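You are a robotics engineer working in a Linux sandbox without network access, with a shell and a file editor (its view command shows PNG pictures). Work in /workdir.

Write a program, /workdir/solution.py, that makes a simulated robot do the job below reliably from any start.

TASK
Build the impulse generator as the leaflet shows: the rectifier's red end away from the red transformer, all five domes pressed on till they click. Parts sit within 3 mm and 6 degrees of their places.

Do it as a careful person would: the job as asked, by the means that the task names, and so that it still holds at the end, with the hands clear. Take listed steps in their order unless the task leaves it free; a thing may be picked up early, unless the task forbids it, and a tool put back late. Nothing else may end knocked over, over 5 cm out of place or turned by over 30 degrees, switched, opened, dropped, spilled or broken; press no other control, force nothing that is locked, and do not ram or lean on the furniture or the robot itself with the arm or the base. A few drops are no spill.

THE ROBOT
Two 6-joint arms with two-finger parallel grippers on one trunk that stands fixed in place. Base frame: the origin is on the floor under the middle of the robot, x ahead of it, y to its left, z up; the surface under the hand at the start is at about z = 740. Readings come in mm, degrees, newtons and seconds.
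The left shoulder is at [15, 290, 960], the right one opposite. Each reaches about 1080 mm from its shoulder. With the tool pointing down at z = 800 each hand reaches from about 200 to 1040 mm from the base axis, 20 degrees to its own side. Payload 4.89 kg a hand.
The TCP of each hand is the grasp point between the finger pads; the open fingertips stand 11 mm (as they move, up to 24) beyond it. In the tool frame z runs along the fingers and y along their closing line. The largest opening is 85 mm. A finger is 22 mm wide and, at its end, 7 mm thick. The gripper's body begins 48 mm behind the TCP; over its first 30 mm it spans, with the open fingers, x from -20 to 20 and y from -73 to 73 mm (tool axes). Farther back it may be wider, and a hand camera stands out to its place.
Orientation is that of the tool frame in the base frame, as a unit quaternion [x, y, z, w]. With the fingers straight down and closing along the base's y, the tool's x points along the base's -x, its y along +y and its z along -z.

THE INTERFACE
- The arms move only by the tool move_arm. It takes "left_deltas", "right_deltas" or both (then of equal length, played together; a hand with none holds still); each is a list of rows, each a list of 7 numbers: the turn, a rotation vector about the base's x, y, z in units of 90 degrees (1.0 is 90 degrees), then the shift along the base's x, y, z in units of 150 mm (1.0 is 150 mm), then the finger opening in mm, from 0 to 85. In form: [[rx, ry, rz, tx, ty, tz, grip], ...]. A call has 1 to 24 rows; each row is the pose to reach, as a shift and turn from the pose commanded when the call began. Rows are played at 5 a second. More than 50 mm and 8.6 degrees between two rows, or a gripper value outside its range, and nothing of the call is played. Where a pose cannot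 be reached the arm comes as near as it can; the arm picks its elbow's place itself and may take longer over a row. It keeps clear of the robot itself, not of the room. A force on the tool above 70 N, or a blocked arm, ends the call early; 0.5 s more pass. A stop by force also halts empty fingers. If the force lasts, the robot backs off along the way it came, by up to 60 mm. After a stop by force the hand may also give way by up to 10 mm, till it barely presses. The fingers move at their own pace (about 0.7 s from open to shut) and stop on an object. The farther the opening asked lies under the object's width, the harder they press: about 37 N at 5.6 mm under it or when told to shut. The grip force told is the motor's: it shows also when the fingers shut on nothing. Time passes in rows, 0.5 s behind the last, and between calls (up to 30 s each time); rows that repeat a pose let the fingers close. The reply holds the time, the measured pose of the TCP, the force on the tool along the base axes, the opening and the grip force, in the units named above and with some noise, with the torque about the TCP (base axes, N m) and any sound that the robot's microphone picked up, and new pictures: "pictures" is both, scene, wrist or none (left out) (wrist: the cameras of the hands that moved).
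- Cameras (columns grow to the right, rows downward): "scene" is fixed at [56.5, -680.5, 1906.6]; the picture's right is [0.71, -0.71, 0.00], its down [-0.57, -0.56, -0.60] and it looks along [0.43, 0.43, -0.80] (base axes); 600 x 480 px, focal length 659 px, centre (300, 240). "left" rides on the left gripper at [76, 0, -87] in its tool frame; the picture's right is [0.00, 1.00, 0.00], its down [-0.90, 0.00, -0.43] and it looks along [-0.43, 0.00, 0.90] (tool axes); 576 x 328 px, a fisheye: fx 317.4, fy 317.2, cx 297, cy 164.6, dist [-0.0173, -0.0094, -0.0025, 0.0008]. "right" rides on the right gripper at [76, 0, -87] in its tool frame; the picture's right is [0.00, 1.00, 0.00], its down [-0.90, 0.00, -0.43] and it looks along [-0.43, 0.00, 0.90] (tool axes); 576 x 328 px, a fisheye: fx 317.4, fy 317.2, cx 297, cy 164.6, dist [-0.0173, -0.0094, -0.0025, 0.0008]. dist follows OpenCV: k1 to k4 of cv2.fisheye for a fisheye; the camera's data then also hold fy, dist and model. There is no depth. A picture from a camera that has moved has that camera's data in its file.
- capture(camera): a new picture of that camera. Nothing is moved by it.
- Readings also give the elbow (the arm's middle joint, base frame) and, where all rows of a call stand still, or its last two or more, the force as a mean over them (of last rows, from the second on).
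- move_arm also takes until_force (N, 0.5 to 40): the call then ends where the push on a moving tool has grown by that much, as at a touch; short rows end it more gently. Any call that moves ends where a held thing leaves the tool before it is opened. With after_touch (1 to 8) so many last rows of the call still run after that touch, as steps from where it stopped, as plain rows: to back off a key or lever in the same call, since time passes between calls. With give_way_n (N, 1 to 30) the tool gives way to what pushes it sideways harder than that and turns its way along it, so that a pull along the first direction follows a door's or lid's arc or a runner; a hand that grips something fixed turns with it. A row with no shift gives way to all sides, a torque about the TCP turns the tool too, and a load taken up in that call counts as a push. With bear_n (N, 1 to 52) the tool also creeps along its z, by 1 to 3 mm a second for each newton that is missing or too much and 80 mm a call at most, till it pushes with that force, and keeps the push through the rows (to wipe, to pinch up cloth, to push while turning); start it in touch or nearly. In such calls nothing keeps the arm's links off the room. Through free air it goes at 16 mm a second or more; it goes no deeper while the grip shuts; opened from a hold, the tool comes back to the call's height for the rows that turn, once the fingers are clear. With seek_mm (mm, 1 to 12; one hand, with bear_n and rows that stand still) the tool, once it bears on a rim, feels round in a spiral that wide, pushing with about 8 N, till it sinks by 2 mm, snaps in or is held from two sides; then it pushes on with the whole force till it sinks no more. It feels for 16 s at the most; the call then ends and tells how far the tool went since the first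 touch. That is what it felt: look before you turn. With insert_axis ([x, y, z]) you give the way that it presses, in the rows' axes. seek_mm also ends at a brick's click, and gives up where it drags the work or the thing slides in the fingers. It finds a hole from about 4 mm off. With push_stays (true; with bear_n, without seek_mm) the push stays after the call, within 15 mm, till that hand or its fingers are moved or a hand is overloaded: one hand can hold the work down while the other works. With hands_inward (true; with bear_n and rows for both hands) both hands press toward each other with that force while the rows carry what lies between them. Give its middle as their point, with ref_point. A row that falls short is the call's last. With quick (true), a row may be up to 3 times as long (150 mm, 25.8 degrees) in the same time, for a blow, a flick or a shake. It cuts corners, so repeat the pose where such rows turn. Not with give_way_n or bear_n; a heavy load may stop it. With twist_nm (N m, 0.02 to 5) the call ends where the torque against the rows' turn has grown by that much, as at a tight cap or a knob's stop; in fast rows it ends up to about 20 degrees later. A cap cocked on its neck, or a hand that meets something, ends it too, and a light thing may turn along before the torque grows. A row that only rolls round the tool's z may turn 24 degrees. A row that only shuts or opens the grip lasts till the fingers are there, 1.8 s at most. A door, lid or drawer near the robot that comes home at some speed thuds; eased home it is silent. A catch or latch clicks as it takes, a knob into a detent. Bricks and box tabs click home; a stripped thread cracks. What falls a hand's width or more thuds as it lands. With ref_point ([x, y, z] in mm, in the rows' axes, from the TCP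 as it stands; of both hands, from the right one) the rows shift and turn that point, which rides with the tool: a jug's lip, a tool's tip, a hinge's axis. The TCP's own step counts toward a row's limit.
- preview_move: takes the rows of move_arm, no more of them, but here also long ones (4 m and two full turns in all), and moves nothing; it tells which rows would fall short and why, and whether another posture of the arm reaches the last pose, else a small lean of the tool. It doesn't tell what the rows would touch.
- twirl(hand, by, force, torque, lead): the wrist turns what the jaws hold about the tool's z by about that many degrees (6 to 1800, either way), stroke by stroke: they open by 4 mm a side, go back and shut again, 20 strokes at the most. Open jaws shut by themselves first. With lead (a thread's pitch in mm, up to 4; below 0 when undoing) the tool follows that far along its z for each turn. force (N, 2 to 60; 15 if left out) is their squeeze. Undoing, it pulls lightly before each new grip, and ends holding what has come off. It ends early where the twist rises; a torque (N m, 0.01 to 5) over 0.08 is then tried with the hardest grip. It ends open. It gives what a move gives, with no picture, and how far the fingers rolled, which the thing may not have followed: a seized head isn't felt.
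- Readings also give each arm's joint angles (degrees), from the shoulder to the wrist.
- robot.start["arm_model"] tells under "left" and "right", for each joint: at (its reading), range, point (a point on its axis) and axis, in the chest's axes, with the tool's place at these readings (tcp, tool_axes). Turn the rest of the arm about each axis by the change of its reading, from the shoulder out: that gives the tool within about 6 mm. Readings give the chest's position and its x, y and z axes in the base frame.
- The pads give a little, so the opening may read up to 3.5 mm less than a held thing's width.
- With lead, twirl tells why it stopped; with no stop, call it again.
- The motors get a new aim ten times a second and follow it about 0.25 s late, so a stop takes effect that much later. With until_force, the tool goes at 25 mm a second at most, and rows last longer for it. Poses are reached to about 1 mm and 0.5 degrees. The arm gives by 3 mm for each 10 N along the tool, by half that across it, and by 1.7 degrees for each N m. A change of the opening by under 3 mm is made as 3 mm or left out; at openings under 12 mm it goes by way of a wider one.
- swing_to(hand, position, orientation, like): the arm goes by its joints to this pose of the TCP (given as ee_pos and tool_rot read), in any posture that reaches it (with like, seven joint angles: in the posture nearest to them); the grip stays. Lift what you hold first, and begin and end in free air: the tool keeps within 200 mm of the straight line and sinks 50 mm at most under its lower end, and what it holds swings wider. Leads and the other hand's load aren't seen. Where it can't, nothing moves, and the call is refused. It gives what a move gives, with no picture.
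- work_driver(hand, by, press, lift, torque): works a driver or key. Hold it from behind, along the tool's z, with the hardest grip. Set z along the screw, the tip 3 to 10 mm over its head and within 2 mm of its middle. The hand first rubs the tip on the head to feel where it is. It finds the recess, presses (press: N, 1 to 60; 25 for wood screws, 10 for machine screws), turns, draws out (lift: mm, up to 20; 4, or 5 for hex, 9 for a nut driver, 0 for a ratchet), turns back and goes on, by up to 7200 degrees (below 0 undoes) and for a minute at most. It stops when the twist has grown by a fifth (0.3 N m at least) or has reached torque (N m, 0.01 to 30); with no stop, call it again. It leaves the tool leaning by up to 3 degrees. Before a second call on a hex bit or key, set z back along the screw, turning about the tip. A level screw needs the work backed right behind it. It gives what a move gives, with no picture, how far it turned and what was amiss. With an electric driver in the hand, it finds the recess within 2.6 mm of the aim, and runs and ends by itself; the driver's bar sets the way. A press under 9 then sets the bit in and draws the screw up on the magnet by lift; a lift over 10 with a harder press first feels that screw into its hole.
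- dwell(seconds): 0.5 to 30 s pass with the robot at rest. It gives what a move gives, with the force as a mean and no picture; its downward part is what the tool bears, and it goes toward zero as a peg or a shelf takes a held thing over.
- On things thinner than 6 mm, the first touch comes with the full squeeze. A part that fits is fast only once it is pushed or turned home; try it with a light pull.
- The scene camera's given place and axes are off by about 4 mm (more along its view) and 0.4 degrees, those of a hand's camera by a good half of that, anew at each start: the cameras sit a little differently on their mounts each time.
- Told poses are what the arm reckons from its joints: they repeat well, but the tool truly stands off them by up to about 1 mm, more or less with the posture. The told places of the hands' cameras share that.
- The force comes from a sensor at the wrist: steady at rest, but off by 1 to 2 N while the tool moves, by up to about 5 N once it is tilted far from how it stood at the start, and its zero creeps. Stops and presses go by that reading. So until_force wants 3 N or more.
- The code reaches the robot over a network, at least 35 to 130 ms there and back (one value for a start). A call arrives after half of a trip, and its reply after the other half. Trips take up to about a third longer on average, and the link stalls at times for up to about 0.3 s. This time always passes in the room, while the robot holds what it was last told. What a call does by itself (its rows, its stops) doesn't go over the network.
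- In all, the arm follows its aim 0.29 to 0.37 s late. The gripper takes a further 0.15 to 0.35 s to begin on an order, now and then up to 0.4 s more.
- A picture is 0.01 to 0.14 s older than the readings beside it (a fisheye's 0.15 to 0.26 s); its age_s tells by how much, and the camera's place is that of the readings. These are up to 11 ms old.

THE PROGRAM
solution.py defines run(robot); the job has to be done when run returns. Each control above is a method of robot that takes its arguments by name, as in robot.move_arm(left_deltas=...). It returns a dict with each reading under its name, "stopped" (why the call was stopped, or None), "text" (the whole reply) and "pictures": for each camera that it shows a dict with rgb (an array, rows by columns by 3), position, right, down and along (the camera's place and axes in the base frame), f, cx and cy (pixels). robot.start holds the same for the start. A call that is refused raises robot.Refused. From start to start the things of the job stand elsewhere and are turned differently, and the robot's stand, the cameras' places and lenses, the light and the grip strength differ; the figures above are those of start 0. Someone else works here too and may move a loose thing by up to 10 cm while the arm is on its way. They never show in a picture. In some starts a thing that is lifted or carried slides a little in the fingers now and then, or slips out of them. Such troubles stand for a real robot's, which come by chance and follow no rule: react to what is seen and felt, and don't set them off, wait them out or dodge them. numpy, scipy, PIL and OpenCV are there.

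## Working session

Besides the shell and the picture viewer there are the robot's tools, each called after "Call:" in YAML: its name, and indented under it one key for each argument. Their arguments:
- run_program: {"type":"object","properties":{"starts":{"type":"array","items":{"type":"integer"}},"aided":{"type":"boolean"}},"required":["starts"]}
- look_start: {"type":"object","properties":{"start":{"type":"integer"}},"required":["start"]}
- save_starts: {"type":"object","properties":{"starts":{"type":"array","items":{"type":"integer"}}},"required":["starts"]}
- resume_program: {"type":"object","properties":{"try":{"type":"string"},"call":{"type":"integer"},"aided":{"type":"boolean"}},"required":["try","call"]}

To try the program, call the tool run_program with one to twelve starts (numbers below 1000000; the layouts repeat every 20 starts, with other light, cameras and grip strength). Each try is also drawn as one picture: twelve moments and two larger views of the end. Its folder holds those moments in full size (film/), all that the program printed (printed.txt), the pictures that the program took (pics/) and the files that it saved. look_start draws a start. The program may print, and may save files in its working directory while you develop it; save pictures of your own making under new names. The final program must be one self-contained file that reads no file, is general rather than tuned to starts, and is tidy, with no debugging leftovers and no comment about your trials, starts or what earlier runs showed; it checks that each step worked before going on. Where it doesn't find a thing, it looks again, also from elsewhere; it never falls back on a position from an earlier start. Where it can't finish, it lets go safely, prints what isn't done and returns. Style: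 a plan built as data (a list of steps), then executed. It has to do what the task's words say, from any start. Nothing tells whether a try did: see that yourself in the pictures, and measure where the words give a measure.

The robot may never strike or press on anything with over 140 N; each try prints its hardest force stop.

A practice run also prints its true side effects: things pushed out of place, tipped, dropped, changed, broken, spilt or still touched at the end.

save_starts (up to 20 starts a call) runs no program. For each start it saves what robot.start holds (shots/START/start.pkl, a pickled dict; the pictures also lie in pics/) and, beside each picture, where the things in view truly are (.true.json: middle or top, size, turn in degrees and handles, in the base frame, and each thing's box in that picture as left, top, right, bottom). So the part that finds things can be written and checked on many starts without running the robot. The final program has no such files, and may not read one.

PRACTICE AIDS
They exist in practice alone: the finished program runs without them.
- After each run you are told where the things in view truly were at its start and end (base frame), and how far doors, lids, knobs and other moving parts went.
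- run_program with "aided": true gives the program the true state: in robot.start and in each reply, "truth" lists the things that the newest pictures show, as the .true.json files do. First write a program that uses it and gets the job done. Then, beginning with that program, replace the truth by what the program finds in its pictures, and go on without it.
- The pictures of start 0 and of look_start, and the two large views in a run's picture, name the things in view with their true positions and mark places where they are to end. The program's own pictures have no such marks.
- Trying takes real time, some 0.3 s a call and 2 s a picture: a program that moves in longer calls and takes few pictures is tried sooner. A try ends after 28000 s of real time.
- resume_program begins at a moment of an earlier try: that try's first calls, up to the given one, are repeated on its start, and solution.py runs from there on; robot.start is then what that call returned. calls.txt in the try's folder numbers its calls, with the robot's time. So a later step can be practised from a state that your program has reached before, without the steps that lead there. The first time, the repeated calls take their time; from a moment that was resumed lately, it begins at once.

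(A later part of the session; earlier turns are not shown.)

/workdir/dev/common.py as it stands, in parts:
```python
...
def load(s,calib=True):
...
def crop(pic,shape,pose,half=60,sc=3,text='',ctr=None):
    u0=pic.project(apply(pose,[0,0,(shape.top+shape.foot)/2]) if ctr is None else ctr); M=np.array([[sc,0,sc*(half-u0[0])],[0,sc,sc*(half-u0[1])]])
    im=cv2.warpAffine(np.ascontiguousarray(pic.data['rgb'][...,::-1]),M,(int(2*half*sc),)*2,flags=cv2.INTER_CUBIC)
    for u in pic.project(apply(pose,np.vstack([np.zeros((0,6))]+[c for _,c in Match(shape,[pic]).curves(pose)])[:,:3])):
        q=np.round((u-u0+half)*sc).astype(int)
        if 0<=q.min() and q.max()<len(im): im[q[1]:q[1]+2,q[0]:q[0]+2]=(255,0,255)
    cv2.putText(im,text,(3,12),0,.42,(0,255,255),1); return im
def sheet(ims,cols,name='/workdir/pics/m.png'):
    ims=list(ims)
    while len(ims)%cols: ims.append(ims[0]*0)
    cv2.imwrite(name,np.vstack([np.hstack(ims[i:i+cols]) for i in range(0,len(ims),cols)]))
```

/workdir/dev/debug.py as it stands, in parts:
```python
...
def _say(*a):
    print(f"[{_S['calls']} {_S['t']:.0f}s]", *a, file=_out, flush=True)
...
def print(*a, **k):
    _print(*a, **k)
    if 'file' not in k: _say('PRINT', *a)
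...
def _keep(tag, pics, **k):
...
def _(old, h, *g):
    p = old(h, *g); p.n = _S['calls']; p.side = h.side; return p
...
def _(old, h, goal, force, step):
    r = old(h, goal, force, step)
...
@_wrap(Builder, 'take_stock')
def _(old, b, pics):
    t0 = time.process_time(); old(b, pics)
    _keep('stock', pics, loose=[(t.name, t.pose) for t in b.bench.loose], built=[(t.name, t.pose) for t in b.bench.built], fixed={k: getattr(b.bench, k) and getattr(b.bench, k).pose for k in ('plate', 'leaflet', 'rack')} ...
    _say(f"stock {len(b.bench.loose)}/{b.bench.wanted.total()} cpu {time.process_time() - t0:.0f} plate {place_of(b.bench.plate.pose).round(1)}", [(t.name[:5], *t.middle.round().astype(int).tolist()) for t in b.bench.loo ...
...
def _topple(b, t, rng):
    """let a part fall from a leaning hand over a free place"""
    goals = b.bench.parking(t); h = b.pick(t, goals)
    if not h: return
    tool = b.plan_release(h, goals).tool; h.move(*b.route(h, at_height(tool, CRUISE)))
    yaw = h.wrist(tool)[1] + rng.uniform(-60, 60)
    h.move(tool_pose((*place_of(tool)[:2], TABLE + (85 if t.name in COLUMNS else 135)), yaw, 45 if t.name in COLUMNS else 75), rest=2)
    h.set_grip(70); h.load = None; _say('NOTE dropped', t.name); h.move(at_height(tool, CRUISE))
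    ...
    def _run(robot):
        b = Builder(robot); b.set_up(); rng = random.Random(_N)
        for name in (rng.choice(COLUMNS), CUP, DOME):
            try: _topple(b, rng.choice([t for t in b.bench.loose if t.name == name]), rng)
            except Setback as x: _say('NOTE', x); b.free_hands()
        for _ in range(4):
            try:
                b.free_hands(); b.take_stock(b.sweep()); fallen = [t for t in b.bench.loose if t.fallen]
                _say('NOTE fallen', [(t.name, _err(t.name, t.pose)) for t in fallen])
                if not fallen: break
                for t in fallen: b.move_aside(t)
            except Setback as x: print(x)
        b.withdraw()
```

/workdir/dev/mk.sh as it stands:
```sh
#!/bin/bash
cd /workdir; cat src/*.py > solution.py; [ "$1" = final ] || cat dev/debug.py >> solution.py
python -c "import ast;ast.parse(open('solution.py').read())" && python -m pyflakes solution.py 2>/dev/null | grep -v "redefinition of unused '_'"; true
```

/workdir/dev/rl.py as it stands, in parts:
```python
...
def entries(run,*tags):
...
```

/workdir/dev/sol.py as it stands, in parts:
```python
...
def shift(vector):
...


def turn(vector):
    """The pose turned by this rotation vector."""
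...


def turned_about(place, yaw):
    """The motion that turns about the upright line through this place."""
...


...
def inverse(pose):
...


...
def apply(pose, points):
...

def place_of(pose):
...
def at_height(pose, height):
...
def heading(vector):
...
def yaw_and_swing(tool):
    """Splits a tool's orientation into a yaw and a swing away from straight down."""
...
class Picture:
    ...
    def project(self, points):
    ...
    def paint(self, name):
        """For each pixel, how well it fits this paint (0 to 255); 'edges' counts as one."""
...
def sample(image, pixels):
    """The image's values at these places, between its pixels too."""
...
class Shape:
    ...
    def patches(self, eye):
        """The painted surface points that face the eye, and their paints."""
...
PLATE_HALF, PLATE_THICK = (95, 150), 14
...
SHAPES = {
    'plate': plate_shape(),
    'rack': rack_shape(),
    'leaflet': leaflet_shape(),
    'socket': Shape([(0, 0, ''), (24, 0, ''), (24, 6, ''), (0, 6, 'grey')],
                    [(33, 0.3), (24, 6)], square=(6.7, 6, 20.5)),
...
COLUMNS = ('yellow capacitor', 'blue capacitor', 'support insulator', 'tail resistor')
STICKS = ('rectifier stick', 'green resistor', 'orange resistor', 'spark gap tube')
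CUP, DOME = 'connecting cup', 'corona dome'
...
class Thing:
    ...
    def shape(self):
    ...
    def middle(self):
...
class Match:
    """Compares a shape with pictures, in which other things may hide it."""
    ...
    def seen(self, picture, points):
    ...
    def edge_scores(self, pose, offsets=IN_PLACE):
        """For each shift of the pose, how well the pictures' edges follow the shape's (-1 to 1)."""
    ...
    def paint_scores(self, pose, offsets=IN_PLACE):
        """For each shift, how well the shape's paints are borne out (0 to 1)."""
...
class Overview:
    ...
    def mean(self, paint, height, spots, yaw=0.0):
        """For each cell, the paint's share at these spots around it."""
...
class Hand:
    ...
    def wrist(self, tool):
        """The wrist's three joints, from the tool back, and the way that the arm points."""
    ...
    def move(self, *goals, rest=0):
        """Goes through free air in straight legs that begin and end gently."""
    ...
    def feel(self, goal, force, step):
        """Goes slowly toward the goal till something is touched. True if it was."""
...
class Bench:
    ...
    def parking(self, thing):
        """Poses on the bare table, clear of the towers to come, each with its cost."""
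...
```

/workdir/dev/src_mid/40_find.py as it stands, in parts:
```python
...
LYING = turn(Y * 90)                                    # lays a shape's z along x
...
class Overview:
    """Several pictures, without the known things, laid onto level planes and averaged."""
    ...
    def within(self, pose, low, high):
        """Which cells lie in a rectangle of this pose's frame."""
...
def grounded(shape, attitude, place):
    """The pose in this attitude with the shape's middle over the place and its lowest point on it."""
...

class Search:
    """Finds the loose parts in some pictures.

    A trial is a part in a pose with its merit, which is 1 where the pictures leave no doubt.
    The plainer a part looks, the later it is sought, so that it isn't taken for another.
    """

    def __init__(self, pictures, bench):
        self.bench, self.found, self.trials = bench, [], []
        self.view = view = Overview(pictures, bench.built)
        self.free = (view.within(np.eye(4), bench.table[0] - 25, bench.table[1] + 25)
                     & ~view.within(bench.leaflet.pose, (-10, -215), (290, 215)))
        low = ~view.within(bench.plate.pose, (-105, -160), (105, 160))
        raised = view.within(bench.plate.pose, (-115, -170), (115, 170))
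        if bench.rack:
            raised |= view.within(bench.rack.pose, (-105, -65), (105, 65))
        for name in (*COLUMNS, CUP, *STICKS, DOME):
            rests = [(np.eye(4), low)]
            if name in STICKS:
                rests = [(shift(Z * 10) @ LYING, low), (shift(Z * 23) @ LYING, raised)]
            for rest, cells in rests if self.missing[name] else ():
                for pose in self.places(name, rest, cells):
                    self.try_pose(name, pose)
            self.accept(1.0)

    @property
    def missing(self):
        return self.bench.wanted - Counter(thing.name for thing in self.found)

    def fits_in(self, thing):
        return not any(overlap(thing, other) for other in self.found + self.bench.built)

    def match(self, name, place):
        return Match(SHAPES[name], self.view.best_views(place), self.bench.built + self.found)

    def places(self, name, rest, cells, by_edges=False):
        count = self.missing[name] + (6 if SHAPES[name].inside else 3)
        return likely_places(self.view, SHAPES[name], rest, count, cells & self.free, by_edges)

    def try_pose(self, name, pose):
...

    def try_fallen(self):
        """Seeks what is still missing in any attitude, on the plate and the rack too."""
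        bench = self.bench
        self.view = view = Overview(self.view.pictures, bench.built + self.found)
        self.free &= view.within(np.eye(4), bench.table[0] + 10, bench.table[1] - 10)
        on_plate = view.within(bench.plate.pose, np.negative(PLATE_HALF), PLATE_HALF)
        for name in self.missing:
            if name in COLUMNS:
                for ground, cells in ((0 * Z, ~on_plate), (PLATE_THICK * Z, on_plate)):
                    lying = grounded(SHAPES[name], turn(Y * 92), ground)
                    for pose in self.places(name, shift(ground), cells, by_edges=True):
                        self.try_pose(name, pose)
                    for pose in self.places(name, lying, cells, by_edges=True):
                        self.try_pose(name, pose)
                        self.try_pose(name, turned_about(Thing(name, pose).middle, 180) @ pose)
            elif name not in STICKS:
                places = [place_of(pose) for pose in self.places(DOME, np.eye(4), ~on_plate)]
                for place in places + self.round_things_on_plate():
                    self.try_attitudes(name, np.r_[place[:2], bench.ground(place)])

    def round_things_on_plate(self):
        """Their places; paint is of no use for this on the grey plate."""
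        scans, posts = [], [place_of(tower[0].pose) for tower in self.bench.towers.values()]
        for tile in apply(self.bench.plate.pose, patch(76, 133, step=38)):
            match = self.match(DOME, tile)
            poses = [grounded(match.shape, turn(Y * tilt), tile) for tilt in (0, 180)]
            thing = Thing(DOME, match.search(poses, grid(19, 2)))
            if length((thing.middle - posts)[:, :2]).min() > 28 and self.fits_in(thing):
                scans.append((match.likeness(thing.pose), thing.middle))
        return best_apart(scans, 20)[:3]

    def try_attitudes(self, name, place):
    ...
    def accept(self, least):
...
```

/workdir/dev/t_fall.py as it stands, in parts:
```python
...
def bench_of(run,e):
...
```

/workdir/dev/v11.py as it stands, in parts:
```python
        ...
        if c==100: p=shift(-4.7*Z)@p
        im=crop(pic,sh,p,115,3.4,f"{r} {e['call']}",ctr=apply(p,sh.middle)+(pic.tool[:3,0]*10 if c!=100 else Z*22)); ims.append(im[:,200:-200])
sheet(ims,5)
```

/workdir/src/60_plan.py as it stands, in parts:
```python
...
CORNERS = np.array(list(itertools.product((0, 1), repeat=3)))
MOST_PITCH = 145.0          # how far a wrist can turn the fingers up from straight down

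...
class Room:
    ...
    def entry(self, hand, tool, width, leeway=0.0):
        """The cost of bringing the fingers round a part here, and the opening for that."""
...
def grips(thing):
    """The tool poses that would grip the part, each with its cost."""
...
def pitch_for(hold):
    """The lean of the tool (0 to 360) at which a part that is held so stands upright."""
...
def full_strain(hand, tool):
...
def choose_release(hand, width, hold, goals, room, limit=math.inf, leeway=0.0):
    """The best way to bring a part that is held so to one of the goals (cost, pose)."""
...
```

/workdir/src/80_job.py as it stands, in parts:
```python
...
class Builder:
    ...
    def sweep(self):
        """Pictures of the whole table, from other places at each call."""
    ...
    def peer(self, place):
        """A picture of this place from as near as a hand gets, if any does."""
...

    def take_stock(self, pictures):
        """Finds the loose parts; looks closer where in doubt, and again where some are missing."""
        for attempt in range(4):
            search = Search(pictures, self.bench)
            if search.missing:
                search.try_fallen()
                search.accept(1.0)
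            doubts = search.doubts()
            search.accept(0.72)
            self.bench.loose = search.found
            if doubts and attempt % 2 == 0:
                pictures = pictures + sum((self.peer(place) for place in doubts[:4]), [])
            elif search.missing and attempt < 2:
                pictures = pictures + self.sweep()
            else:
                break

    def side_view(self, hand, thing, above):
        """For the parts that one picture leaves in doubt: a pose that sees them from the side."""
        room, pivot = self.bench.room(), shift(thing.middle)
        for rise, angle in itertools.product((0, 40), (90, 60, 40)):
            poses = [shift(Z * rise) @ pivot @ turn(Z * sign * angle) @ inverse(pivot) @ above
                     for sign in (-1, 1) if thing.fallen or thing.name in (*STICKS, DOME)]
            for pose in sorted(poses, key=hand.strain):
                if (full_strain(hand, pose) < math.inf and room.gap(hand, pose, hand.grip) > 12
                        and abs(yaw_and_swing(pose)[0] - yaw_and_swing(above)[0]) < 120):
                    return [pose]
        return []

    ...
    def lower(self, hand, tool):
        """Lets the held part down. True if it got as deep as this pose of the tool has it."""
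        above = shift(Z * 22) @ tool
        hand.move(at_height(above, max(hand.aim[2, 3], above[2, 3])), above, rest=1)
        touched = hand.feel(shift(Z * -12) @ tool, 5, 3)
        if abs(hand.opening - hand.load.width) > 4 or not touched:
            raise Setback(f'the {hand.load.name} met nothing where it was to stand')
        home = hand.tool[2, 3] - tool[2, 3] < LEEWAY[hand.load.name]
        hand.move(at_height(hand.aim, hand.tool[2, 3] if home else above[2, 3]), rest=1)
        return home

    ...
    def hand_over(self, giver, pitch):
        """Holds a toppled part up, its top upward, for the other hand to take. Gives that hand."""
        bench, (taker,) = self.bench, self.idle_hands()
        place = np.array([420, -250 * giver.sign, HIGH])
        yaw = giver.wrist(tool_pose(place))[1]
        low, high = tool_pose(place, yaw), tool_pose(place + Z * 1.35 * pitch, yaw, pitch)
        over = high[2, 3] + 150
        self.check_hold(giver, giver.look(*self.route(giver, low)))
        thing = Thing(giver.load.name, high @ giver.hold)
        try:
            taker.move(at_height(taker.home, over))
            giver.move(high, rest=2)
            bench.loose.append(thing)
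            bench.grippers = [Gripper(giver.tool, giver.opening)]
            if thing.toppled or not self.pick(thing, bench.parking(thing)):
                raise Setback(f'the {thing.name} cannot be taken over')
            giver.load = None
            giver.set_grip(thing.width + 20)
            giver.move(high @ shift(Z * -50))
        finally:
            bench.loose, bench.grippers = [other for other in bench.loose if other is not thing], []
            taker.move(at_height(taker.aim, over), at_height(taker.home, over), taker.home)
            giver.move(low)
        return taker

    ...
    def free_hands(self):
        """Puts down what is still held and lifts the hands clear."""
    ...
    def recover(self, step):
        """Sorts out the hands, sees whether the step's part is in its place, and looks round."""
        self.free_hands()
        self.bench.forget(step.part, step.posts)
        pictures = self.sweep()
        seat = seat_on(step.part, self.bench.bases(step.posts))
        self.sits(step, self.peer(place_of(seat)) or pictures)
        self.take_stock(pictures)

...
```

```bash
cd /workdir/dev && grep -n 'stock' ../runs/012_start1008/log.txt | cut -c1-700; cat fs.py; python t_fall.py 012_start1008:1 > /tmp/a.txt 2>&1 & cd /workdir/dev; python t_fall.py 012_start1008:4 > /tmp/b.txt 2>&1; wait; cat /tmp/a.txt /tmp/b.txt
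```

```text
2:[41 76s] stock 18/18 cpu 27 plate [ 595.3 -140.2  754. ] [('yello', 446, -32, 787), ('blue ', 555, 288, 787), ('suppo', 808, 219, 787), ('tail ', 501, 114, 787), ('conne', 603, 160, 757), ('conne', 706, 72, 757), ('conne', 703, 146, 757), ('conne', 425, 125, 757), ('conne', 786, 145, 757), ('recti', 678, -563, 748), ('green', 557, -206, 763), ('orang', 419, -218, 749), ('spark', 759, -125, 750), ('coron', 380, -469, 752), ('coron', 486, -402, 752), ('coron', 519, -490, 752), ('coron', 505, -330, 752), ('coron', 854, -446, 752)]
13:[111 284s] stock 18/18 cpu 152 plate [ 595.3 -140.2  754. ] [('yello', 446, -33, 787), ('blue ', 555, 288, 787), ('suppo', 808, 219, 787), ('tail ', 386, -460, 787), ('conne', 672, 34, 757), ('conne', 417, 126, 757), ('conne', 717, 78, 757), ('conne', 702, 146, 757), ('conne', 786, 145, 757), ('recti', 679, -564, 748), ('green', 557, -206, 763), ('orang', 419, -218, 750), ('spark', 759, -125, 749), ('coron', 519, -490, 752), ('coron', 506, -331, 752), ('coron', 854, -446, 752), ('coron', 506, 63, 752), ('coron', 545, -28, 766)]
27:[173 441s] stock 18/18 cpu 46 plate [ 595.3 -140.2  754. ] [('yello', 446, -32, 787), ('blue ', 555, 288, 787), ('suppo', 808, 219, 787), ('conne', 672, 34, 757), ('conne', 786, 145, 757), ('conne', 717, 78, 757), ('conne', 417, 126, 757), ('conne', 702, 146, 757), ('recti', 679, -563, 750), ('green', 558, -206, 762), ('orang', 419, -218, 749), ('spark', 759, -125, 748), ('coron', 379, -470, 752), ('coron', 518, -490, 752), ('coron', 505, -331, 752), ('coron', 854, -447, 752), ('coron', 549, 105, 752), ('tail ', 452, 136, 759)]
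31:[205 526s] stock 18/18 cpu 47 plate [ 595.3 -140.2  754. ] [('yello', 446, -32, 787), ('blue ', 555, 287, 787), ('suppo', 808, 219, 787), ('conne', 703, 146, 757), ('conne', 417, 126, 757), ('conne', 717, 77, 757), ('conne', 786, 145, 757), ('conne', 672, 34, 757), ('recti', 679, -563, 749), ('green', 558, -206, 762), ('orang', 420, -219, 749), ('spark', 759, -125, 749), ('coron', 380, -470, 752), ('coron', 550, 104, 752), ('coron', 519, -490, 752), ('coron', 854, -447, 752), ('coron', 505, -331, 752), ('tail ', 453, 136, 759)]
38:[260 689s] stock 18/18 cpu 144 plate [ 595.3 -140.2  754. ] [('yello', 446, -32, 787), ('blue ', 555, 288, 787), ('suppo', 808, 219, 787), ('tail ', 386, -461, 787), ('conne', 672, 34, 757), ('conne', 417, 126, 757), ('conne', 717, 78, 757), ('conne', 703, 146, 757), ('conne', 786, 145, 757), ('recti', 679, -564, 748), ('green', 557, -206, 763), ('orang', 419, -219, 749), ('spark', 759, -125, 749), ('coron', 550, 105, 752), ('coron', 854, -447, 752), ('coron', 520, -489, 752), ('coron', 505, -331, 752), ('coron', 546, -28, 766)]
from common import *
sheet(sum((pickle.load(open(f,'rb')) for f in sorted(glob.glob('/tmp/fall_*.pkl'))),[]),6)
== 012_start1008:1 sure 16 missing {'corona dome': 2}
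  cpu 22 45 missing {}
   sure corona d [ 854. -446.  752.] tilt 0 like 1.02 (array([-0.2, -0.4,  0. ]), 0)
   late corona d [506.  63. 751.] tilt 177 like 1.28 None
   late corona d [545. -27. 766.] tilt 0 like 0.83 None
   next [('coro', [506.0, 63.0, 751.0], 177, 1.28), ('coro', [506.0, 63.0, 751.0], 177, 1.28), ('coro', [506.0, 67.0, 764.0], 32, 0.98), ('coro', [508.0, 66.0, 764.0], 33, 0.97), ('coro', [503.0, 64.0, 763.0], 28, 0.97), ('coro', [510.0, 61.0, 752.0], 0, 0.93), ('coro', [670.0, -93.0, 766.0], 0, 0.8)]
== 012_start1008:4 sure 17 missing {'corona dome': 1}
  cpu 21 49 missing {}
   late corona d [546. -28. 766.] tilt 0 like 0.83 None
   next [('coro', [670.0, -93.0, 766.0], 0, 0.82), ('coro', [546.0, -72.0, 766.0], 0, 0.82), ('coro', [542.0, -65.0, 775.0], 85, 0.63), ('coro', [618.0, 152.0, 759.0], 87, 0.61), ('coro', [617.0, 103.0, 756.0], 155, 0.61), ('coro', [623.0, 167.0, 760.0], 66, 0.6), ('coro', [618.0, 152.0, 759.0], 78, 0.6)]
```

View /workdir/runs/012_start1008/film.png

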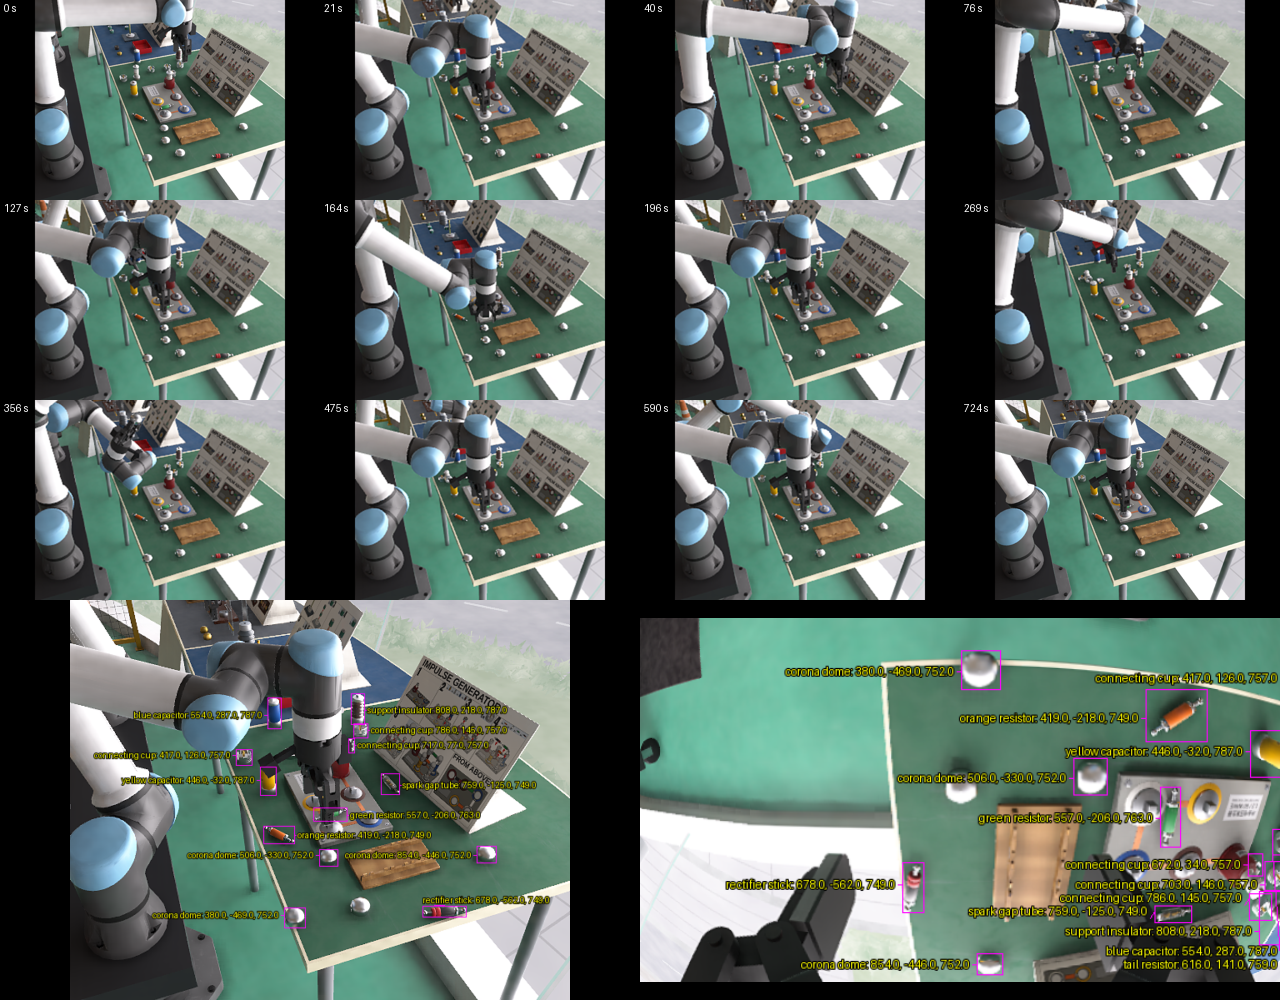

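```bash
cd /workdir && python - <<'E'
def sub(f,a,b,n=1):
    s=open('src/'+f).read(); assert s.count(a)>=1,(f,a); assert n!=1 or s.count(a)==1,(f,a,s.count(a)); open('src/'+f,'w').write(s.replace(a,b))
def between(f,a,b,new):
    s=open('src/'+f).read(); i=s.index(a); j=s.index(b,i); open('src/'+f,'w').write(s[:i]+new+s[j:])
f='40_find.py'
between(f,'class Search:','    @property\n    def missing','''class Search:
    """Finds the loose parts in some pictures.

    A trial is a part in a pose with its merit, which is 1 where the pictures leave no doubt.
    """

    def __init__(self, pictures, bench):
        self.bench, self.found, self.trials = bench, [], []
        self.view = view = Overview(pictures, bench.built)
        self.free = (view.within(np.eye(4), bench.table[0] - 25, bench.table[1] + 25)
                     & ~view.within(bench.leaflet.pose, (-10, -215), (290, 215)))

    def first_look(self):
        """The plainer a part looks, the later it is sought, so that it isn't taken for another."""
        for name in (*COLUMNS, CUP, *STICKS, DOME):
            self.try_laid_out(name)
            self.accept(1.0)

    def look_again(self, known):
        """Sees which parts have stayed; the others may be anywhere, in any attitude."""
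        for thing in known:
            self.try_pose(thing.name, thing.pose)
        self.accept(0.85)
        bench = self.bench
        self.view = Overview(self.view.pictures, bench.built + self.found)
        self.free &= self.view.within(np.eye(4), bench.table[0] - 5, bench.table[1] + 5)
        for name in self.missing:
            self.try_laid_out(name)
            self.try_fallen(name)

''')
between(f,'    def try_fallen(self):','    def round_things_on_plate','''    def try_laid_out(self, name):
        """Seeks a part as the kit is laid out: standing on the table, a stick also raised."""
        view, bench = self.view, self.bench
        low = ~view.within(bench.plate.pose, (-105, -160), (105, 160))
        rests = [(np.eye(4), low)]
        if name in STICKS:
            raised = view.within(bench.plate.pose, (-115, -170), (115, 170))
            if bench.rack:
                raised |= view.within(bench.rack.pose, (-105, -65), (105, 65))
            rests = [(shift(Z * 10) @ LYING, low), (shift(Z * 23) @ LYING, raised)]
        for rest, cells in rests if self.missing[name] else ():
            for pose in self.places(name, rest, cells):
                self.try_pose(name, pose)

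    def try_fallen(self, name):
        """Seeks a round part in any attitude, on the plate and the rack too."""
        on_plate = self.view.within(self.bench.plate.pose, np.negative(PLATE_HALF), PLATE_HALF)
        if name in COLUMNS:
            for ground, cells in ((0 * Z, ~on_plate), (PLATE_THICK * Z, on_plate)):
                lying = grounded(SHAPES[name], turn(Y * 92), ground)
                for pose in self.places(name, shift(ground), cells, by_edges=True):
                    self.try_pose(name, pose)
                for pose in self.places(name, lying, cells, by_edges=True):
                    self.try_pose(name, pose)
                    self.try_pose(name, turned_about(Thing(name, pose).middle, 180) @ pose)
        elif name not in STICKS:
            places = [place_of(pose) for pose in self.places(DOME, np.eye(4), ~on_plate)]
            for place in places + self.round_things_on_plate():
                self.try_attitudes(name, np.r_[place[:2], self.bench.ground(place)])

''')
f='80_job.py'
between(f,"    def take_stock(","    def side_view(",'''    def take_stock(self, pictures, known=None):
        """Finds the loose parts; looks closer where in doubt, and again where some are missing."""
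        for attempt in range(4):
            search = Search(pictures, self.bench)
            search.first_look() if known is None else search.look_again(known)
            doubts = search.doubts()
            search.accept(0.72)
            self.bench.loose = search.found
            if doubts and attempt % 2 == 0:
                pictures = pictures + sum((self.peer(place) for place in doubts[:4]), [])
            elif search.missing and attempt < 2:
                pictures = pictures + self.sweep()
            else:
                break

''')
sub(f,'''self.peer(place_of(seat)) or pictures)
        self.take_stock(pictures)''','''self.peer(place_of(seat)) or pictures)
        self.take_stock(pictures, self.bench.loose)''')
sub(f,"            giver.move(high @ shift(Z * -50))\n","")
sub('60_plan.py','MOST_PITCH = 145.0','MOST_PITCH = 142.0')
between(f,"        above = shift(Z * 22) @ tool","        if abs(hand.opening - hand.load.width) > 4",'''        above = shift(Z * 22) @ tool
        start = at_height(tool, max(hand.aim[2, 3], above[2, 3]))
        hand.move(start, rest=1)
        touched = hand.feel(above, 7, 10) or hand.feel(shift(Z * -12) @ tool, 5, 3)
''')
sub(f,"hand.move(at_height(hand.aim, hand.tool[2, 3] if home else above[2, 3]), rest=1)","hand.move(at_height(hand.aim, hand.tool[2, 3]) if home else start, rest=1)")
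s=open('dev/debug.py').read()
s=s.replace("def _(old, b, pics):\n    t0 = time.process_time(); old(b, pics)\n    _keep('stock', pics,","def _(old, b, pics, known=None):\n    t0 = time.process_time(); old(b, pics, known)\n    _keep('stock', pics, known=known and [(t.name, t.pose) for t in known],")
s=s.replace("b.take_stock(b.sweep())","b.take_stock(b.sweep(), b.bench.loose)")
s=s.replace("yaw = h.wrist(tool)[1] + rng.uniform(-60, 60)","yaw = h.wrist(tool)[1] + rng.uniform(-40, 40)")
s=s.replace("TABLE + (85 if t.name in COLUMNS else 135)), yaw, 45 if t.name in COLUMNS else 75), rest=2)","TABLE + (90 if t.name in COLUMNS else 110)), yaw, -40 if t.name in COLUMNS else -55), rest=2)")
s=s.replace("except Setback as x: _say('NOTE', x); b.free_hands()\n        for _ in range(4):","except Setback as x: _say('NOTE', x); break\n            b.free_hands(); b.take_stock(b.sweep(), b.bench.loose)\n        for _ in range(4):")
s=s.replace("for name in (rng.choice(COLUMNS), CUP, DOME):","for name in (rng.choice(COLUMNS), CUP):")
open('dev/debug.py','w').write(s)
E
cat > dev/t_grip.py <<'E'
from t_fall import *
class R: pass
run,k=sys.argv[1].split(':'); e=list(entries(run,'stock'))[int(k)]; B=bench_of(run,e); B.loose=[Thing(*x) for x in e['loose']]
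r=R(); r.start=pickle.load(open('/workdir/shots/0/start.pkl','rb')); b=Builder(r); b.bench=B
for t in B.loose:
    if not t.fallen: continue
    room=B.room([t]); goals=B.parking(t); print(t.name,t.middle.round(),'heading',heading(t.pose[:3,2]),len(goals),[(round(c,1),*place_of(p)[:2].round()) for c,p in goals])
    for h in b.hands:
        rows=[]
        for c,tool in grips(t):
            st=full_strain(h,tool)
            if st==math.inf: continue
            sq,op=room.entry(h,tool,t.width); hold=inverse(tool)@t.pose
            if sq<math.inf: rows.append((c+st+sq,c,st,sq,pitch_for(hold),yaw_and_swing(tool)[0],choose_release(h,t.width,hold,goals,room).cost))
        print(h.side,len(rows)); print(np.array(sorted(rows)[:8]).round(1))
E
cd dev; python t_grip.py 012_start1008:2
```

```text
tail resistor [452. 136. 759.] heading 86.03642650234296 14 [(np.float64(0.0), np.float64(431.0), np.float64(-327.0)), (np.float64(0.0), np.float64(431.0), np.float64(-421.0)), (np.float64(0.0), np.float64(620.0), np.float64(188.0)), (np.float64(0.0), np.float64(620.0), np.float64(94.0)), (np.float64(0.1), np.float64(455.0), np.float64(-387.0)), (np.float64(0.3), np.float64(455.0), np.float64(-481.0)), (np.float64(1.4), np.float64(596.0), np.float64(-553.0)), (np.float64(1.3), np.float64(738.0), np.float64(-553.0)), (np.float64(0.6), np.float64(797.0), np.float64(-471.0)), (np.float64(0.4), np.float64(797.0), np.float64(-565.0)), (np.float64(0.6), np.float64(443.0), np.float64(-471.0)), (np.float64(0.4), np.float64(443.0), np.float64(-565.0)), (np.float64(0.6), np.float64(490.0), np.float64(200.0)), (np.float64(0.9), np.float64(490.0), np.float64(106.0))]
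left 1
[[ 14.6  11.6   2.6   0.5 250.  -98.6   3.2]]
right 1
[[ 15.6  11.6   3.5   0.5 250.  -98.6   3. ]]
```

```bash
cd /workdir && bash dev/mk.sh
```

```text
(no output)
```

Call:
run_program:
  starts: [1003,1005,1007,1011]
  aided: true

```text
start 1003: the program ran to its end; ended at 1157 s after 393 calls; force stops 0; side effects: none; picture: runs/013_start1003/film.png
truly, at the start (base frame, mm): support insulator middle [548.0, 124.0, 787.0], turned 92.0 degrees; blue capacitor middle [579.0, 249.0, 787.0], turned -101.0 degrees; tail resistor middle [373.0, 24.0, 787.0], turned -76.0 degrees; yellow capacitor middle [439.0, 184.0, 787.0], turned 108.0 degrees; connecting cup middle [389.0, -194.0, 757.0], turned 170.0 degrees; connecting cup middle [649.0, 53.0, 757.0], turned 167.0 degrees; connecting cup middle [477.0, 61.0, 757.0], turned 94.0 degrees; connecting cup middle [656.0, 175.0, 757.0], turned 109.0 degrees; connecting cup middle [458.0, 275.0, 757.0], turned -115.0 degrees; rectifier stick middle [553.0, -277.0, 763.0], turned 110.0 degrees; green resistor middle [624.0, -107.0, 763.0], turned 113.0 degrees; spark gap tube middle [555.0, -547.0, 749.0], turned -167.0 degrees; orange resistor middle [449.0, -405.0, 749.0], turned 88.0 degrees; corona dome middle [447.0, -514.0, 752.0], turned -37.0 degrees; corona dome middle [822.0, -454.0, 752.0], turned -84.0 degrees; corona dome middle [394.0, -363.0, 752.0], turned -143.0 degrees
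truly, at the end (base frame, mm): support insulator middle [548.0, 124.0, 787.0], turned 92.0 degrees; blue capacitor middle [579.0, 249.0, 787.0], turned -101.0 degrees; tail resistor middle [380.0, -17.0, 787.0], turned -89.0 degrees; yellow capacitor middle [439.0, 184.0, 787.0], turned 108.0 degrees; connecting cup middle [389.0, -194.0, 757.0], turned 170.0 degrees; connecting cup middle [649.0, 53.0, 757.0], turned 167.0 degrees; connecting cup middle [477.0, 61.0, 757.0], turned 94.0 degrees; connecting cup middle [653.0, -505.0, 761.0], turned -179.0 degrees; connecting cup middle [458.0, 275.0, 757.0], turned -115.0 degrees; rectifier stick middle [553.0, -277.0, 763.0], turned 110.0 degrees; green resistor middle [624.0, -107.0, 763.0], turned 113.0 degrees; spark gap tube middle [557.0, -555.0, 749.0], turned -160.0 degrees; orange resistor middle [449.0, -405.0, 749.0], turned 88.0 degrees; corona dome middle [447.0, -514.0, 752.0], turned -37.0 degrees; corona dome middle [822.0, -454.0, 752.0], turned -84.0 degrees; corona dome middle [394.0, -363.0, 752.0], turned -143.0 degrees
the left arm was stopped: stopped in row 7 (left hand): the held thing left the tool; the commanded pose is now the measured one
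the connecting cup cannot be taken over
the connecting cup is not where it was
calls 393 time 1157.2

start 1005: the program ran to its end; ended at 568 s after 223 calls; force stops 0; side effects: none; picture: runs/013_start1005/film.png
truly, at the start (base frame, mm): support insulator middle [465.0, 179.0, 787.0], turned 154.0 degrees; blue capacitor middle [630.0, 176.0, 787.0], turned -110.0 degrees; tail resistor middle [603.0, 303.0, 787.0], turned 171.0 degrees; yellow capacitor middle [602.0, 89.0, 787.0], turned 32.0 degrees; connecting cup middle [373.0, 0.0, 757.0], turned 175.0 degrees; connecting cup middle [732.0, 207.0, 757.0], turned -19.0 degrees; connecting cup middle [436.0, 286.0, 757.0], turned -167.0 degrees; connecting cup middle [358.0, 141.0, 757.0], turned -178.0 degrees; connecting cup middle [545.0, 185.0, 757.0], turned 85.0 degrees; rectifier stick middle [653.0, -61.0, 759.0], turned -163.0 degrees; green resistor middle [519.0, -235.0, 763.0], turned -20.0 degrees; spark gap tube middle [616.0, -464.0, 749.0], turned -23.0 degrees; orange resistor middle [408.0, -300.0, 749.0], turned -47.0 degrees; corona dome middle [434.0, -385.0, 752.0], turned 155.0 degrees; corona dome middle [751.0, -385.0, 752.0], turned -17.0 degrees; corona dome middle [397.0, -460.0, 752.0], turned -93.0 degrees
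truly, at the end (base frame, mm): support insulator middle [465.0, 178.0, 787.0], turned 154.0 degrees; blue capacitor middle [630.0, 176.0, 787.0], turned -110.0 degrees; tail resistor middle [377.0, 71.0, 787.0], turned 180.0 degrees; yellow capacitor middle [602.0, 89.0, 787.0], turned 32.0 degrees; connecting cup middle [373.0, 0.0, 757.0], turned 175.0 degrees; connecting cup middle [404.0, 202.0, 757.0], turned 64.0 degrees; connecting cup middle [434.0, 288.0, 757.0], turned -169.0 degrees; connecting cup middle [358.0, 141.0, 757.0], turned -178.0 degrees; connecting cup middle [545.0, 185.0, 757.0], turned 85.0 degrees; rectifier stick middle [653.0, -61.0, 759.0], turned -163.0 degrees; green resistor middle [519.0, -235.0, 763.0], turned -20.0 degrees; spark gap tube middle [616.0, -464.0, 749.0], turned -23.0 degrees; orange resistor middle [408.0, -300.0, 749.0], turned -47.0 degrees; corona dome middle [434.0, -385.0, 752.0], turned 155.0 degrees; corona dome middle [751.0, -385.0, 752.0], turned -17.0 degrees; corona dome middle [397.0, -460.0, 752.0], turned -93.0 degrees
calls 223 time 568.1

start 1007: the program ran to its end; ended at 537 s after 213 calls; force stops 0; side effects: none; picture: runs/013_start1007/film.png
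truly, at the start (base frame, mm): support insulator middle [568.0, 271.0, 787.0], turned 155.0 degrees; blue capacitor middle [768.0, 475.0, 787.0], turned -128.0 degrees; tail resistor middle [575.0, 469.0, 787.0], turned -24.0 degrees; yellow capacitor middle [480.0, 489.0, 787.0], turned -76.0 degrees; connecting cup middle [760.0, 306.0, 757.0], turned -33.0 degrees; connecting cup middle [682.0, 268.0, 757.0], turned 74.0 degrees; connecting cup middle [444.0, 52.0, 757.0], turned 177.0 degrees; connecting cup middle [410.0, 304.0, 757.0], turned 144.0 degrees; connecting cup middle [512.0, 402.0, 757.0], turned 15.0 degrees; rectifier stick middle [649.0, -122.0, 749.0], turned 175.0 degrees; green resistor middle [558.0, -291.0, 749.0], turned 144.0 degrees; spark gap tube middle [721.0, 98.0, 749.0], turned -56.0 degrees; orange resistor middle [710.0, -264.0, 749.0], turned -180.0 degrees; corona dome middle [441.0, -137.0, 752.0], turned 16.0 degrees; corona dome middle [831.0, -275.0, 752.0], turned 81.0 degrees; corona dome middle [449.0, -208.0, 752.0], turned 170.0 degrees
truly, at the end (base frame, mm): support insulator middle [568.0, 271.0, 787.0], turned 155.0 degrees; blue capacitor middle [768.0, 475.0, 787.0], turned -128.0 degrees; tail resistor middle [575.0, 469.0, 787.0], turned -24.0 degrees; yellow capacitor middle [429.0, 124.0, 787.0], turned -58.0 degrees; connecting cup middle [760.0, 306.0, 757.0], turned -33.0 degrees; connecting cup middle [682.0, 268.0, 757.0], turned 74.0 degrees; connecting cup middle [670.0, 358.0, 757.0], turned -164.0 degrees; connecting cup middle [410.0, 304.0, 757.0], turned 144.0 degrees; connecting cup middle [512.0, 402.0, 757.0], turned 15.0 degrees; rectifier stick middle [649.0, -122.0, 749.0], turned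 175.0 degrees; green resistor middle [558.0, -291.0, 749.0], turned 144.0 degrees; spark gap tube middle [721.0, 98.0, 749.0], turned -56.0 degrees; orange resistor middle [710.0, -264.0, 749.0], turned -180.0 degrees; corona dome middle [441.0, -137.0, 752.0], turned 16.0 degrees; corona dome middle [831.0, -275.0, 752.0], turned 81.0 degrees; corona dome middle [449.0, -208.0, 752.0], turned 170.0 degrees
calls 213 time 537.4

start 1011: the program ran to its end; ended at 1185 s after 375 calls; force stops 0; side effects: imp cup1 on the floor; picture: runs/013_start1011/film.png
truly, at the start (base frame, mm): support insulator middle [778.0, 104.0, 787.0], turned 158.0 degrees; blue capacitor middle [891.0, 422.0, 787.0], turned -25.0 degrees; tail resistor middle [646.0, 319.0, 787.0], turned -130.0 degrees; yellow capacitor middle [501.0, 152.0, 787.0], turned 145.0 degrees; connecting cup middle [548.0, 326.0, 757.0], turned -146.0 degrees; connecting cup middle [516.0, 428.0, 757.0], turned -159.0 degrees; connecting cup middle [475.0, 242.0, 757.0], turned 108.0 degrees; connecting cup middle [785.0, 355.0, 757.0], turned -168.0 degrees; connecting cup middle [644.0, 411.0, 757.0], turned 68.0 degrees; rectifier stick middle [771.0, -27.0, 753.0], turned 36.0 degrees; green resistor middle [586.0, 17.0, 763.0], turned -156.0 degrees; spark gap tube middle [755.0, -84.0, 758.0], turned 9.0 degrees; orange resistor middle [570.0, -343.0, 749.0], turned -24.0 degrees; corona dome middle [830.0, -303.0, 752.0], turned -57.0 degrees; corona dome middle [751.0, -299.0, 752.0], turned 151.0 degrees; corona dome middle [463.0, 32.0, 752.0], turned 138.0 degrees
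truly, at the end (base frame, mm): support insulator middle [644.0, -307.0, 787.0], turned -89.0 degrees; blue capacitor middle [891.0, 422.0, 787.0], turned -25.0 degrees; tail resistor middle [646.0, 319.0, 787.0], turned -130.0 degrees; yellow capacitor middle [501.0, 152.0, 787.0], turned 145.0 degrees; connecting cup middle [593.0, 315.0, 757.0], turned -134.0 degrees; connecting cup middle [-123.0, 235.0, 21.0], turned 168.0 degrees; connecting cup middle [475.0, 242.0, 757.0], turned 108.0 degrees; connecting cup middle [785.0, 355.0, 757.0], turned -168.0 degrees; connecting cup middle [644.0, 411.0, 757.0], turned 68.0 degrees; rectifier stick middle [771.0, -27.0, 753.0], turned 36.0 degrees; green resistor middle [586.0, 17.0, 763.0], turned -156.0 degrees; spark gap tube middle [755.0, -84.0, 758.0], turned 9.0 degrees; orange resistor middle [570.0, -343.0, 749.0], turned -24.0 degrees; corona dome middle [830.0, -303.0, 752.0], turned -57.0 degrees; corona dome middle [751.0, -299.0, 752.0], turned 151.0 degrees; corona dome middle [463.0, 32.0, 752.0], turned 138.0 degrees
the support insulator is not where it was
the connecting cup is not where it was
calls 375 time 1184.6
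```

```bash
cd /workdir && for s in 1003 1011; do echo == $s; sed -e 's/ | before.*//' -e 's/\(stock [0-9/]* cpu [0-9]*\).*/\1/' runs/013_start$s/log.txt | grep -v -E 'touch|stop text' | cut -c1-200; done; for s in 1005 1007; do echo == $s; grep -E 'NOTE|!|PRINT|stock' runs/013_start$s/log.txt | sed -e 's/\(stock [0-9/]* cpu [0-9]*\).*/\1/' | cut -c1-200; done
```

```text
== 1003
[0 0s] start 1003 /workdir/runs/013_start1003
[41 74s] stock 18/18 cpu 25
[44 107s]   close tail resistor [373.9  23.5 787. ] moved 0.2 like 0.86 err [ 0.9 -0.5  0. ] yaw 0.2 tilt 0.0/0
[48 116s]   picked tail resistor by left [373.7  23.5 815.2] yaw -30 off 0 open 33.7 hold [-0.1 -0.  75.2]
[51 123s] NOTE dropped tail resistor
[88 213s] stock 18/18 cpu 60
[91 253s]   close connecting cup [655.8 174.8 757. ] moved 0.6 like 0.68 err [-0.2 -0.2  0. ] yaw -1.5 tilt 0.0/0
[95 263s]   picked connecting cup by right [656.  174.5 768.4] yaw 50 off 0 open 41.6 hold [-0.1 -0.  28.4]
[99 275s]    ! None heard: thud
[99 275s] NOTE dropped connecting cup
[133 356s] stock 18/18 cpu 155
[169 473s] stock 18/18 cpu 133
[169 473s] NOTE fallen [('tail resistor', 'err [-0.1  0.1  0.1] yaw 0.1 tilt 91.9/93'), ('connecting cup', 'err [0.5 0.6 1.7] yaw -15.7 tilt 88.0/88')]
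[174 516s]   close tail resistor [396.7 -41.8 759.4] moved 1.0 like 0.78 err [-0.3  0.2  0.4] yaw -0.3 tilt 92.6/93
[178 526s]   picked tail resistor by left [377.2  -9.2 771.5] yaw -60 off 4 open 39.6 hold [ 8.5 -0.  10.4]
[178 526s] NOTE hand_over tail resistor from left pitch 85
[179 528s]    ! stopped in row 7 (left hand): the held thing left the tool; the commanded pose is now the measured one
[179 528s] PRINT the left arm was stopped: stopped in row 7 (left hand): the held thing left the tool; the commanded pose is now the measured one
[254 749s] stock 17/18 cpu 478
[254 749s] NOTE fallen [('tail resistor', 'err [ 0.4 -0.4  0.1] yaw 10.1 tilt 91.9/93')]
[259 791s]   close tail resistor [374.5  17.8 759.2] moved 0.4 like 0.74 err [ 0.5 -0.2  0.2] yaw 8.9 tilt 92.3/93
[263 802s]   picked tail resistor by left [354.5  50.  771.1] yaw -58 off 4 open 39.6 hold [ 8.7  0.  10.4]
[263 802s] NOTE hand_over tail resistor from left pitch 85
[265 806s]   hold tail resistor shift [-0.2  0.4  0.2] turn [ 1.8 -0.  -0. ] like 0.58 open 39.6 err [ 1.2 -0.4  0.5] yaw 2.5 tilt 90.2/90
[271 822s]   close tail resistor [ 429.2 -260.9 1202.7] moved 0.9 like 0.75 err [0.2 0.1 0.7] yaw -4.2 tilt 4.9/5
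[275 832s]   picked tail resistor by right [ 430.  -263.3 1230.9] yaw 0 off 5 open 33.7 hold [-0.7 -0.  75.3]
[278 842s] NOTE taken over
[281 852s]   hold tail resistor shift [-0.   0.3 -0. ] turn [ 0.   0.  -4.1] like 0.76 open 33.7 err [0.1 0.6 1.1] yaw -0.8 tilt 0.2/0
[286 860s]   lower tail resistor -> True at [379.9 -17.2 815.3] yaw 45 off 0 part [380.  -16.7 787. ]
[325 950s] stock 18/18 cpu 151
[325 950s] NOTE fallen [('connecting cup', 'err [0.5 0.3 1.2] yaw -11.4 tilt 88.0/88')]
[329 990s]   close connecting cup [ 512.2 -542.6  760.9] moved 1.4 like 0.40 err [ 1.2  0.4 -0.1] yaw -10.5 tilt 88.3/88
[334 1002s]   picked connecting cup by right [ 507.6 -541.5  774.9] yaw -3 off 3 open 41.6 hold [12.8 -0.  14.1]
[334 1002s] NOTE hand_over connecting cup from right pitch 85
[337 1010s]   hold connecting cup shift [-0.   0.6  0. ] turn [ 0.  0. -0.] like 0.43 open 41.6 err [ 0.3  1.6 -0.4] yaw -1.6 tilt 89.7/90
[339 1016s]   no grip for connecting cup
[341 1027s] PRINT the connecting cup cannot be taken over
[344 1034s]   hold connecting cup shift [ 0.   0.4 -0. ] turn [ 0.  0. -0.] like 0.39 open 41.6 err [ 0.8 -1.  -0.3] yaw -11.7 tilt 88.2/89
[349 1044s]   lower connecting cup -> True at [ 652.9 -501.4  775.5] yaw -90 off 3 part [ 653.2 -506.1  761.4]
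[387 1136s] stock 18/18 cpu 77
[387 1136s] NOTE fallen [('connecting cup', 'err [-0.4 -0.2  1.9] yaw -7.1 tilt 88.4/88')]
[391 1151s]   close connecting cup [ 652.6 -505.2  762.9] moved 0.0 like 0.36 err [-0.4 -0.2  1.9] yaw -7.1 tilt 88.4/88
[391 1151s] PRINT the connecting cup is not where it was
[393 1157s] END cpu 1106
== 1011
[0 0s] start 1011 /workdir/runs/013_start1011
[49 120s] stock 18/18 cpu 52
[52 156s]   close support insulator [778.6 102.6 787. ] moved 0.3 like 0.50 err [ 0.6 -1.4  0. ] yaw 2.9 tilt 0.0/0
[56 164s]   picked support insulator by left [779.  102.9 814.6] yaw -10 off 0 open 37.2 hold [ 0.5 -0.  74.6]
[59 174s] NOTE dropped support insulator
[95 258s] stock 18/18 cpu 218
[97 293s]   close connecting cup [516.6 427.3 757. ] moved 0.3 like 0.64 err [ 0.6 -0.7  0. ] yaw 0.8 tilt 0.0/0
[101 303s]   picked connecting cup by left [516.5 427.2 768.2] yaw 10 off 0 open 41.5 hold [-0.   0.  28.2]
[104 310s]    ! None heard: thud
[104 310s] NOTE dropped connecting cup
[165 492s] stock 18/18 cpu 367
[230 712s] stock 18/18 cpu 395
[230 712s] NOTE fallen [('support insulator', 'err [ 0.  -1.4  0.4] yaw 0.1 tilt 90.6/91'), ('connecting cup', 'err [118.4 -73.7  11.1] yaw 39.5 tilt 159.5/0')]
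[234 749s]   close support insulator [476.  297.6 759.4] moved 0.0 like 0.38 err [ 0.  -1.4  0.4] yaw 0.1 tilt 90.6/91
[234 749s] PRINT the support insulator is not where it was
[272 844s] stock 18/18 cpu 219
[272 844s] NOTE fallen [('support insulator', 'err [-0.3 -1.1  0.2] yaw 0.6 tilt 90.3/91'), ('connecting cup', 'err [119.9 -77.4   9.9] yaw 40.2 tilt 155.7/0')]
[276 883s]   close support insulator [475.8 297.5 760.5] moved 1.7 like 0.40 err [-0.2 -1.5  1.5] yaw 0.0 tilt 90.7/91
[280 894s]   picked support insulator by left [442.5 315.2 771.4] yaw -28 off 2 open 39.1 hold [ 9.1  0.  10.4]
[280 894s] NOTE hand_over support insulator from left pitch 85
[283 900s]   hold support insulator shift [-0.6  0.   0.1] turn [1. 0. 0.] like 0.46 open 39.1 err [-0.4 -1.9  0.8] yaw -0.4 tilt 89.7/90
[289 915s]   close support insulator [ 430.9 -261.1 1201.4] moved 1.8 like 0.48 err [-0.1 -0.1  0.4] yaw -1.5 tilt 5.4/6
[293 924s]   picked support insulator by right [ 433.3 -263.1 1229.1] yaw -0 off 5 open 37.9 hold [ 0.8  0.  74.9]
[296 934s] NOTE taken over
[299 942s]   hold support insulator shift [ 0.1  0.4 -0.1] turn [-0.  -0.  -0.5] like 0.76 open 37.9 err [ 0.3 -0.   1.5] yaw -0.5 tilt 0.1/0
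[304 950s]   lower support insulator -> True at [ 644.8 -308.5  814.8] yaw -3 off 0 part [ 644.1 -308.   787. ]
[312 966s]   close connecting cup [594.9 164.6 766.9] moved 0.0 like 0.27 err [119.9 -77.4   9.9] yaw 40.2 tilt 155.7/0
[312 966s] PRINT the connecting cup is not where it was
[373 1150s] stock 17/18 cpu 337
[373 1150s] NOTE fallen []
[375 1185s] END cpu 1607
== 1005
[41 76s] stock 18/18 cpu 25
[51 126s] NOTE dropped tail resistor
[88 217s] stock 18/18 cpu 57
[98 273s] NOTE dropped connecting cup
[133 362s] stock 18/18 cpu 155
[161 434s] stock 18/18 cpu 5
[161 434s] NOTE fallen [('tail resistor', 'err [ 0.8 -1.  -0.6] yaw 6.6 tilt 90.5/93')]
[169 460s] NOTE hand_over tail resistor from right pitch 85
[184 503s] NOTE taken over
[223 568s] stock 18/18 cpu 4
[223 568s] NOTE fallen []
== 1007
[41 77s] stock 18/18 cpu 25
[51 128s] NOTE dropped yellow capacitor
[81 197s] stock 18/18 cpu 46
[90 246s] NOTE dropped connecting cup
[122 328s] stock 18/18 cpu 155
[150 402s] stock 18/18 cpu 5
[150 402s] NOTE fallen [('yellow capacitor', 'err [-0.6 -0.   1.5] yaw -0.0 tilt 90.8/92')]
[158 426s] NOTE hand_over yellow capacitor from left pitch 85
[174 469s] NOTE taken over
[213 537s] stock 18/18 cpu 5
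[213 537s] NOTE fallen []
```

```bash
cd /workdir/dev && cat > t_low.py <<'E'
from rl import *
ims=[]
for r,calls in (('013_start1003',(329,337,391)),('013_start1011',(234,276))):
    for e in entries(r,'close','hold'):
        if e['call'] in calls:
            for p in e['pics']:
                pose=e['pose'] if e['tag']=='close' else p.tool@e['hold']; m=Match(SHAPES[e['name']],[p])
                pts,pa=m.shape.patches(apply(inverse(pose),place_of(p.pose))); pts=apply(pose,pts); sh=m.seen(p,pts)
                print(r,e['call'],'edge %.2f paint %.2f'%(m.edge_scores(pose)[0],m.paint_scores(pose)[0]),{str(k):(int((sh&(pa==k)).sum()),round(float(sample(p.paint(k),p.project(pts[sh&(pa==k)])).mean()/255),2)) for k in set(pa[sh])})
                ims.append(cv2.resize(crop(p,m.shape,pose,70 if 'cup' in e['name'] else 110,3,f"{e['call']}"),(400,400)))
sheet(ims,3)
E
python t_low.py
```

```text
013_start1003 329 edge 0.61 paint 0.34 {'brass': (9, 0.96)}
013_start1003 329 edge 0.50 paint 0.22 {'brass': (9, 0.33)}
013_start1003 337 edge 0.60 paint 0.31 {'grey': (140, 0.88), 'brass': (2, 0.0)}
013_start1003 391 edge 0.62 paint 0.25 {'brass': (20, 0.44)}
013_start1003 391 edge 0.42 paint 0.21 {'brass': (6, 0.27)}
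013_start1011 234 edge 0.38 paint 0.29 {'brown': (216, 0.57)}
013_start1011 234 edge 0.54 paint 0.32 {'brown': (198, 0.7)}
013_start1011 276 edge 0.46 paint 0.30 {'brown': (215, 0.59)}
013_start1011 276 edge 0.59 paint 0.32 {'brown': (193, 0.68)}
```

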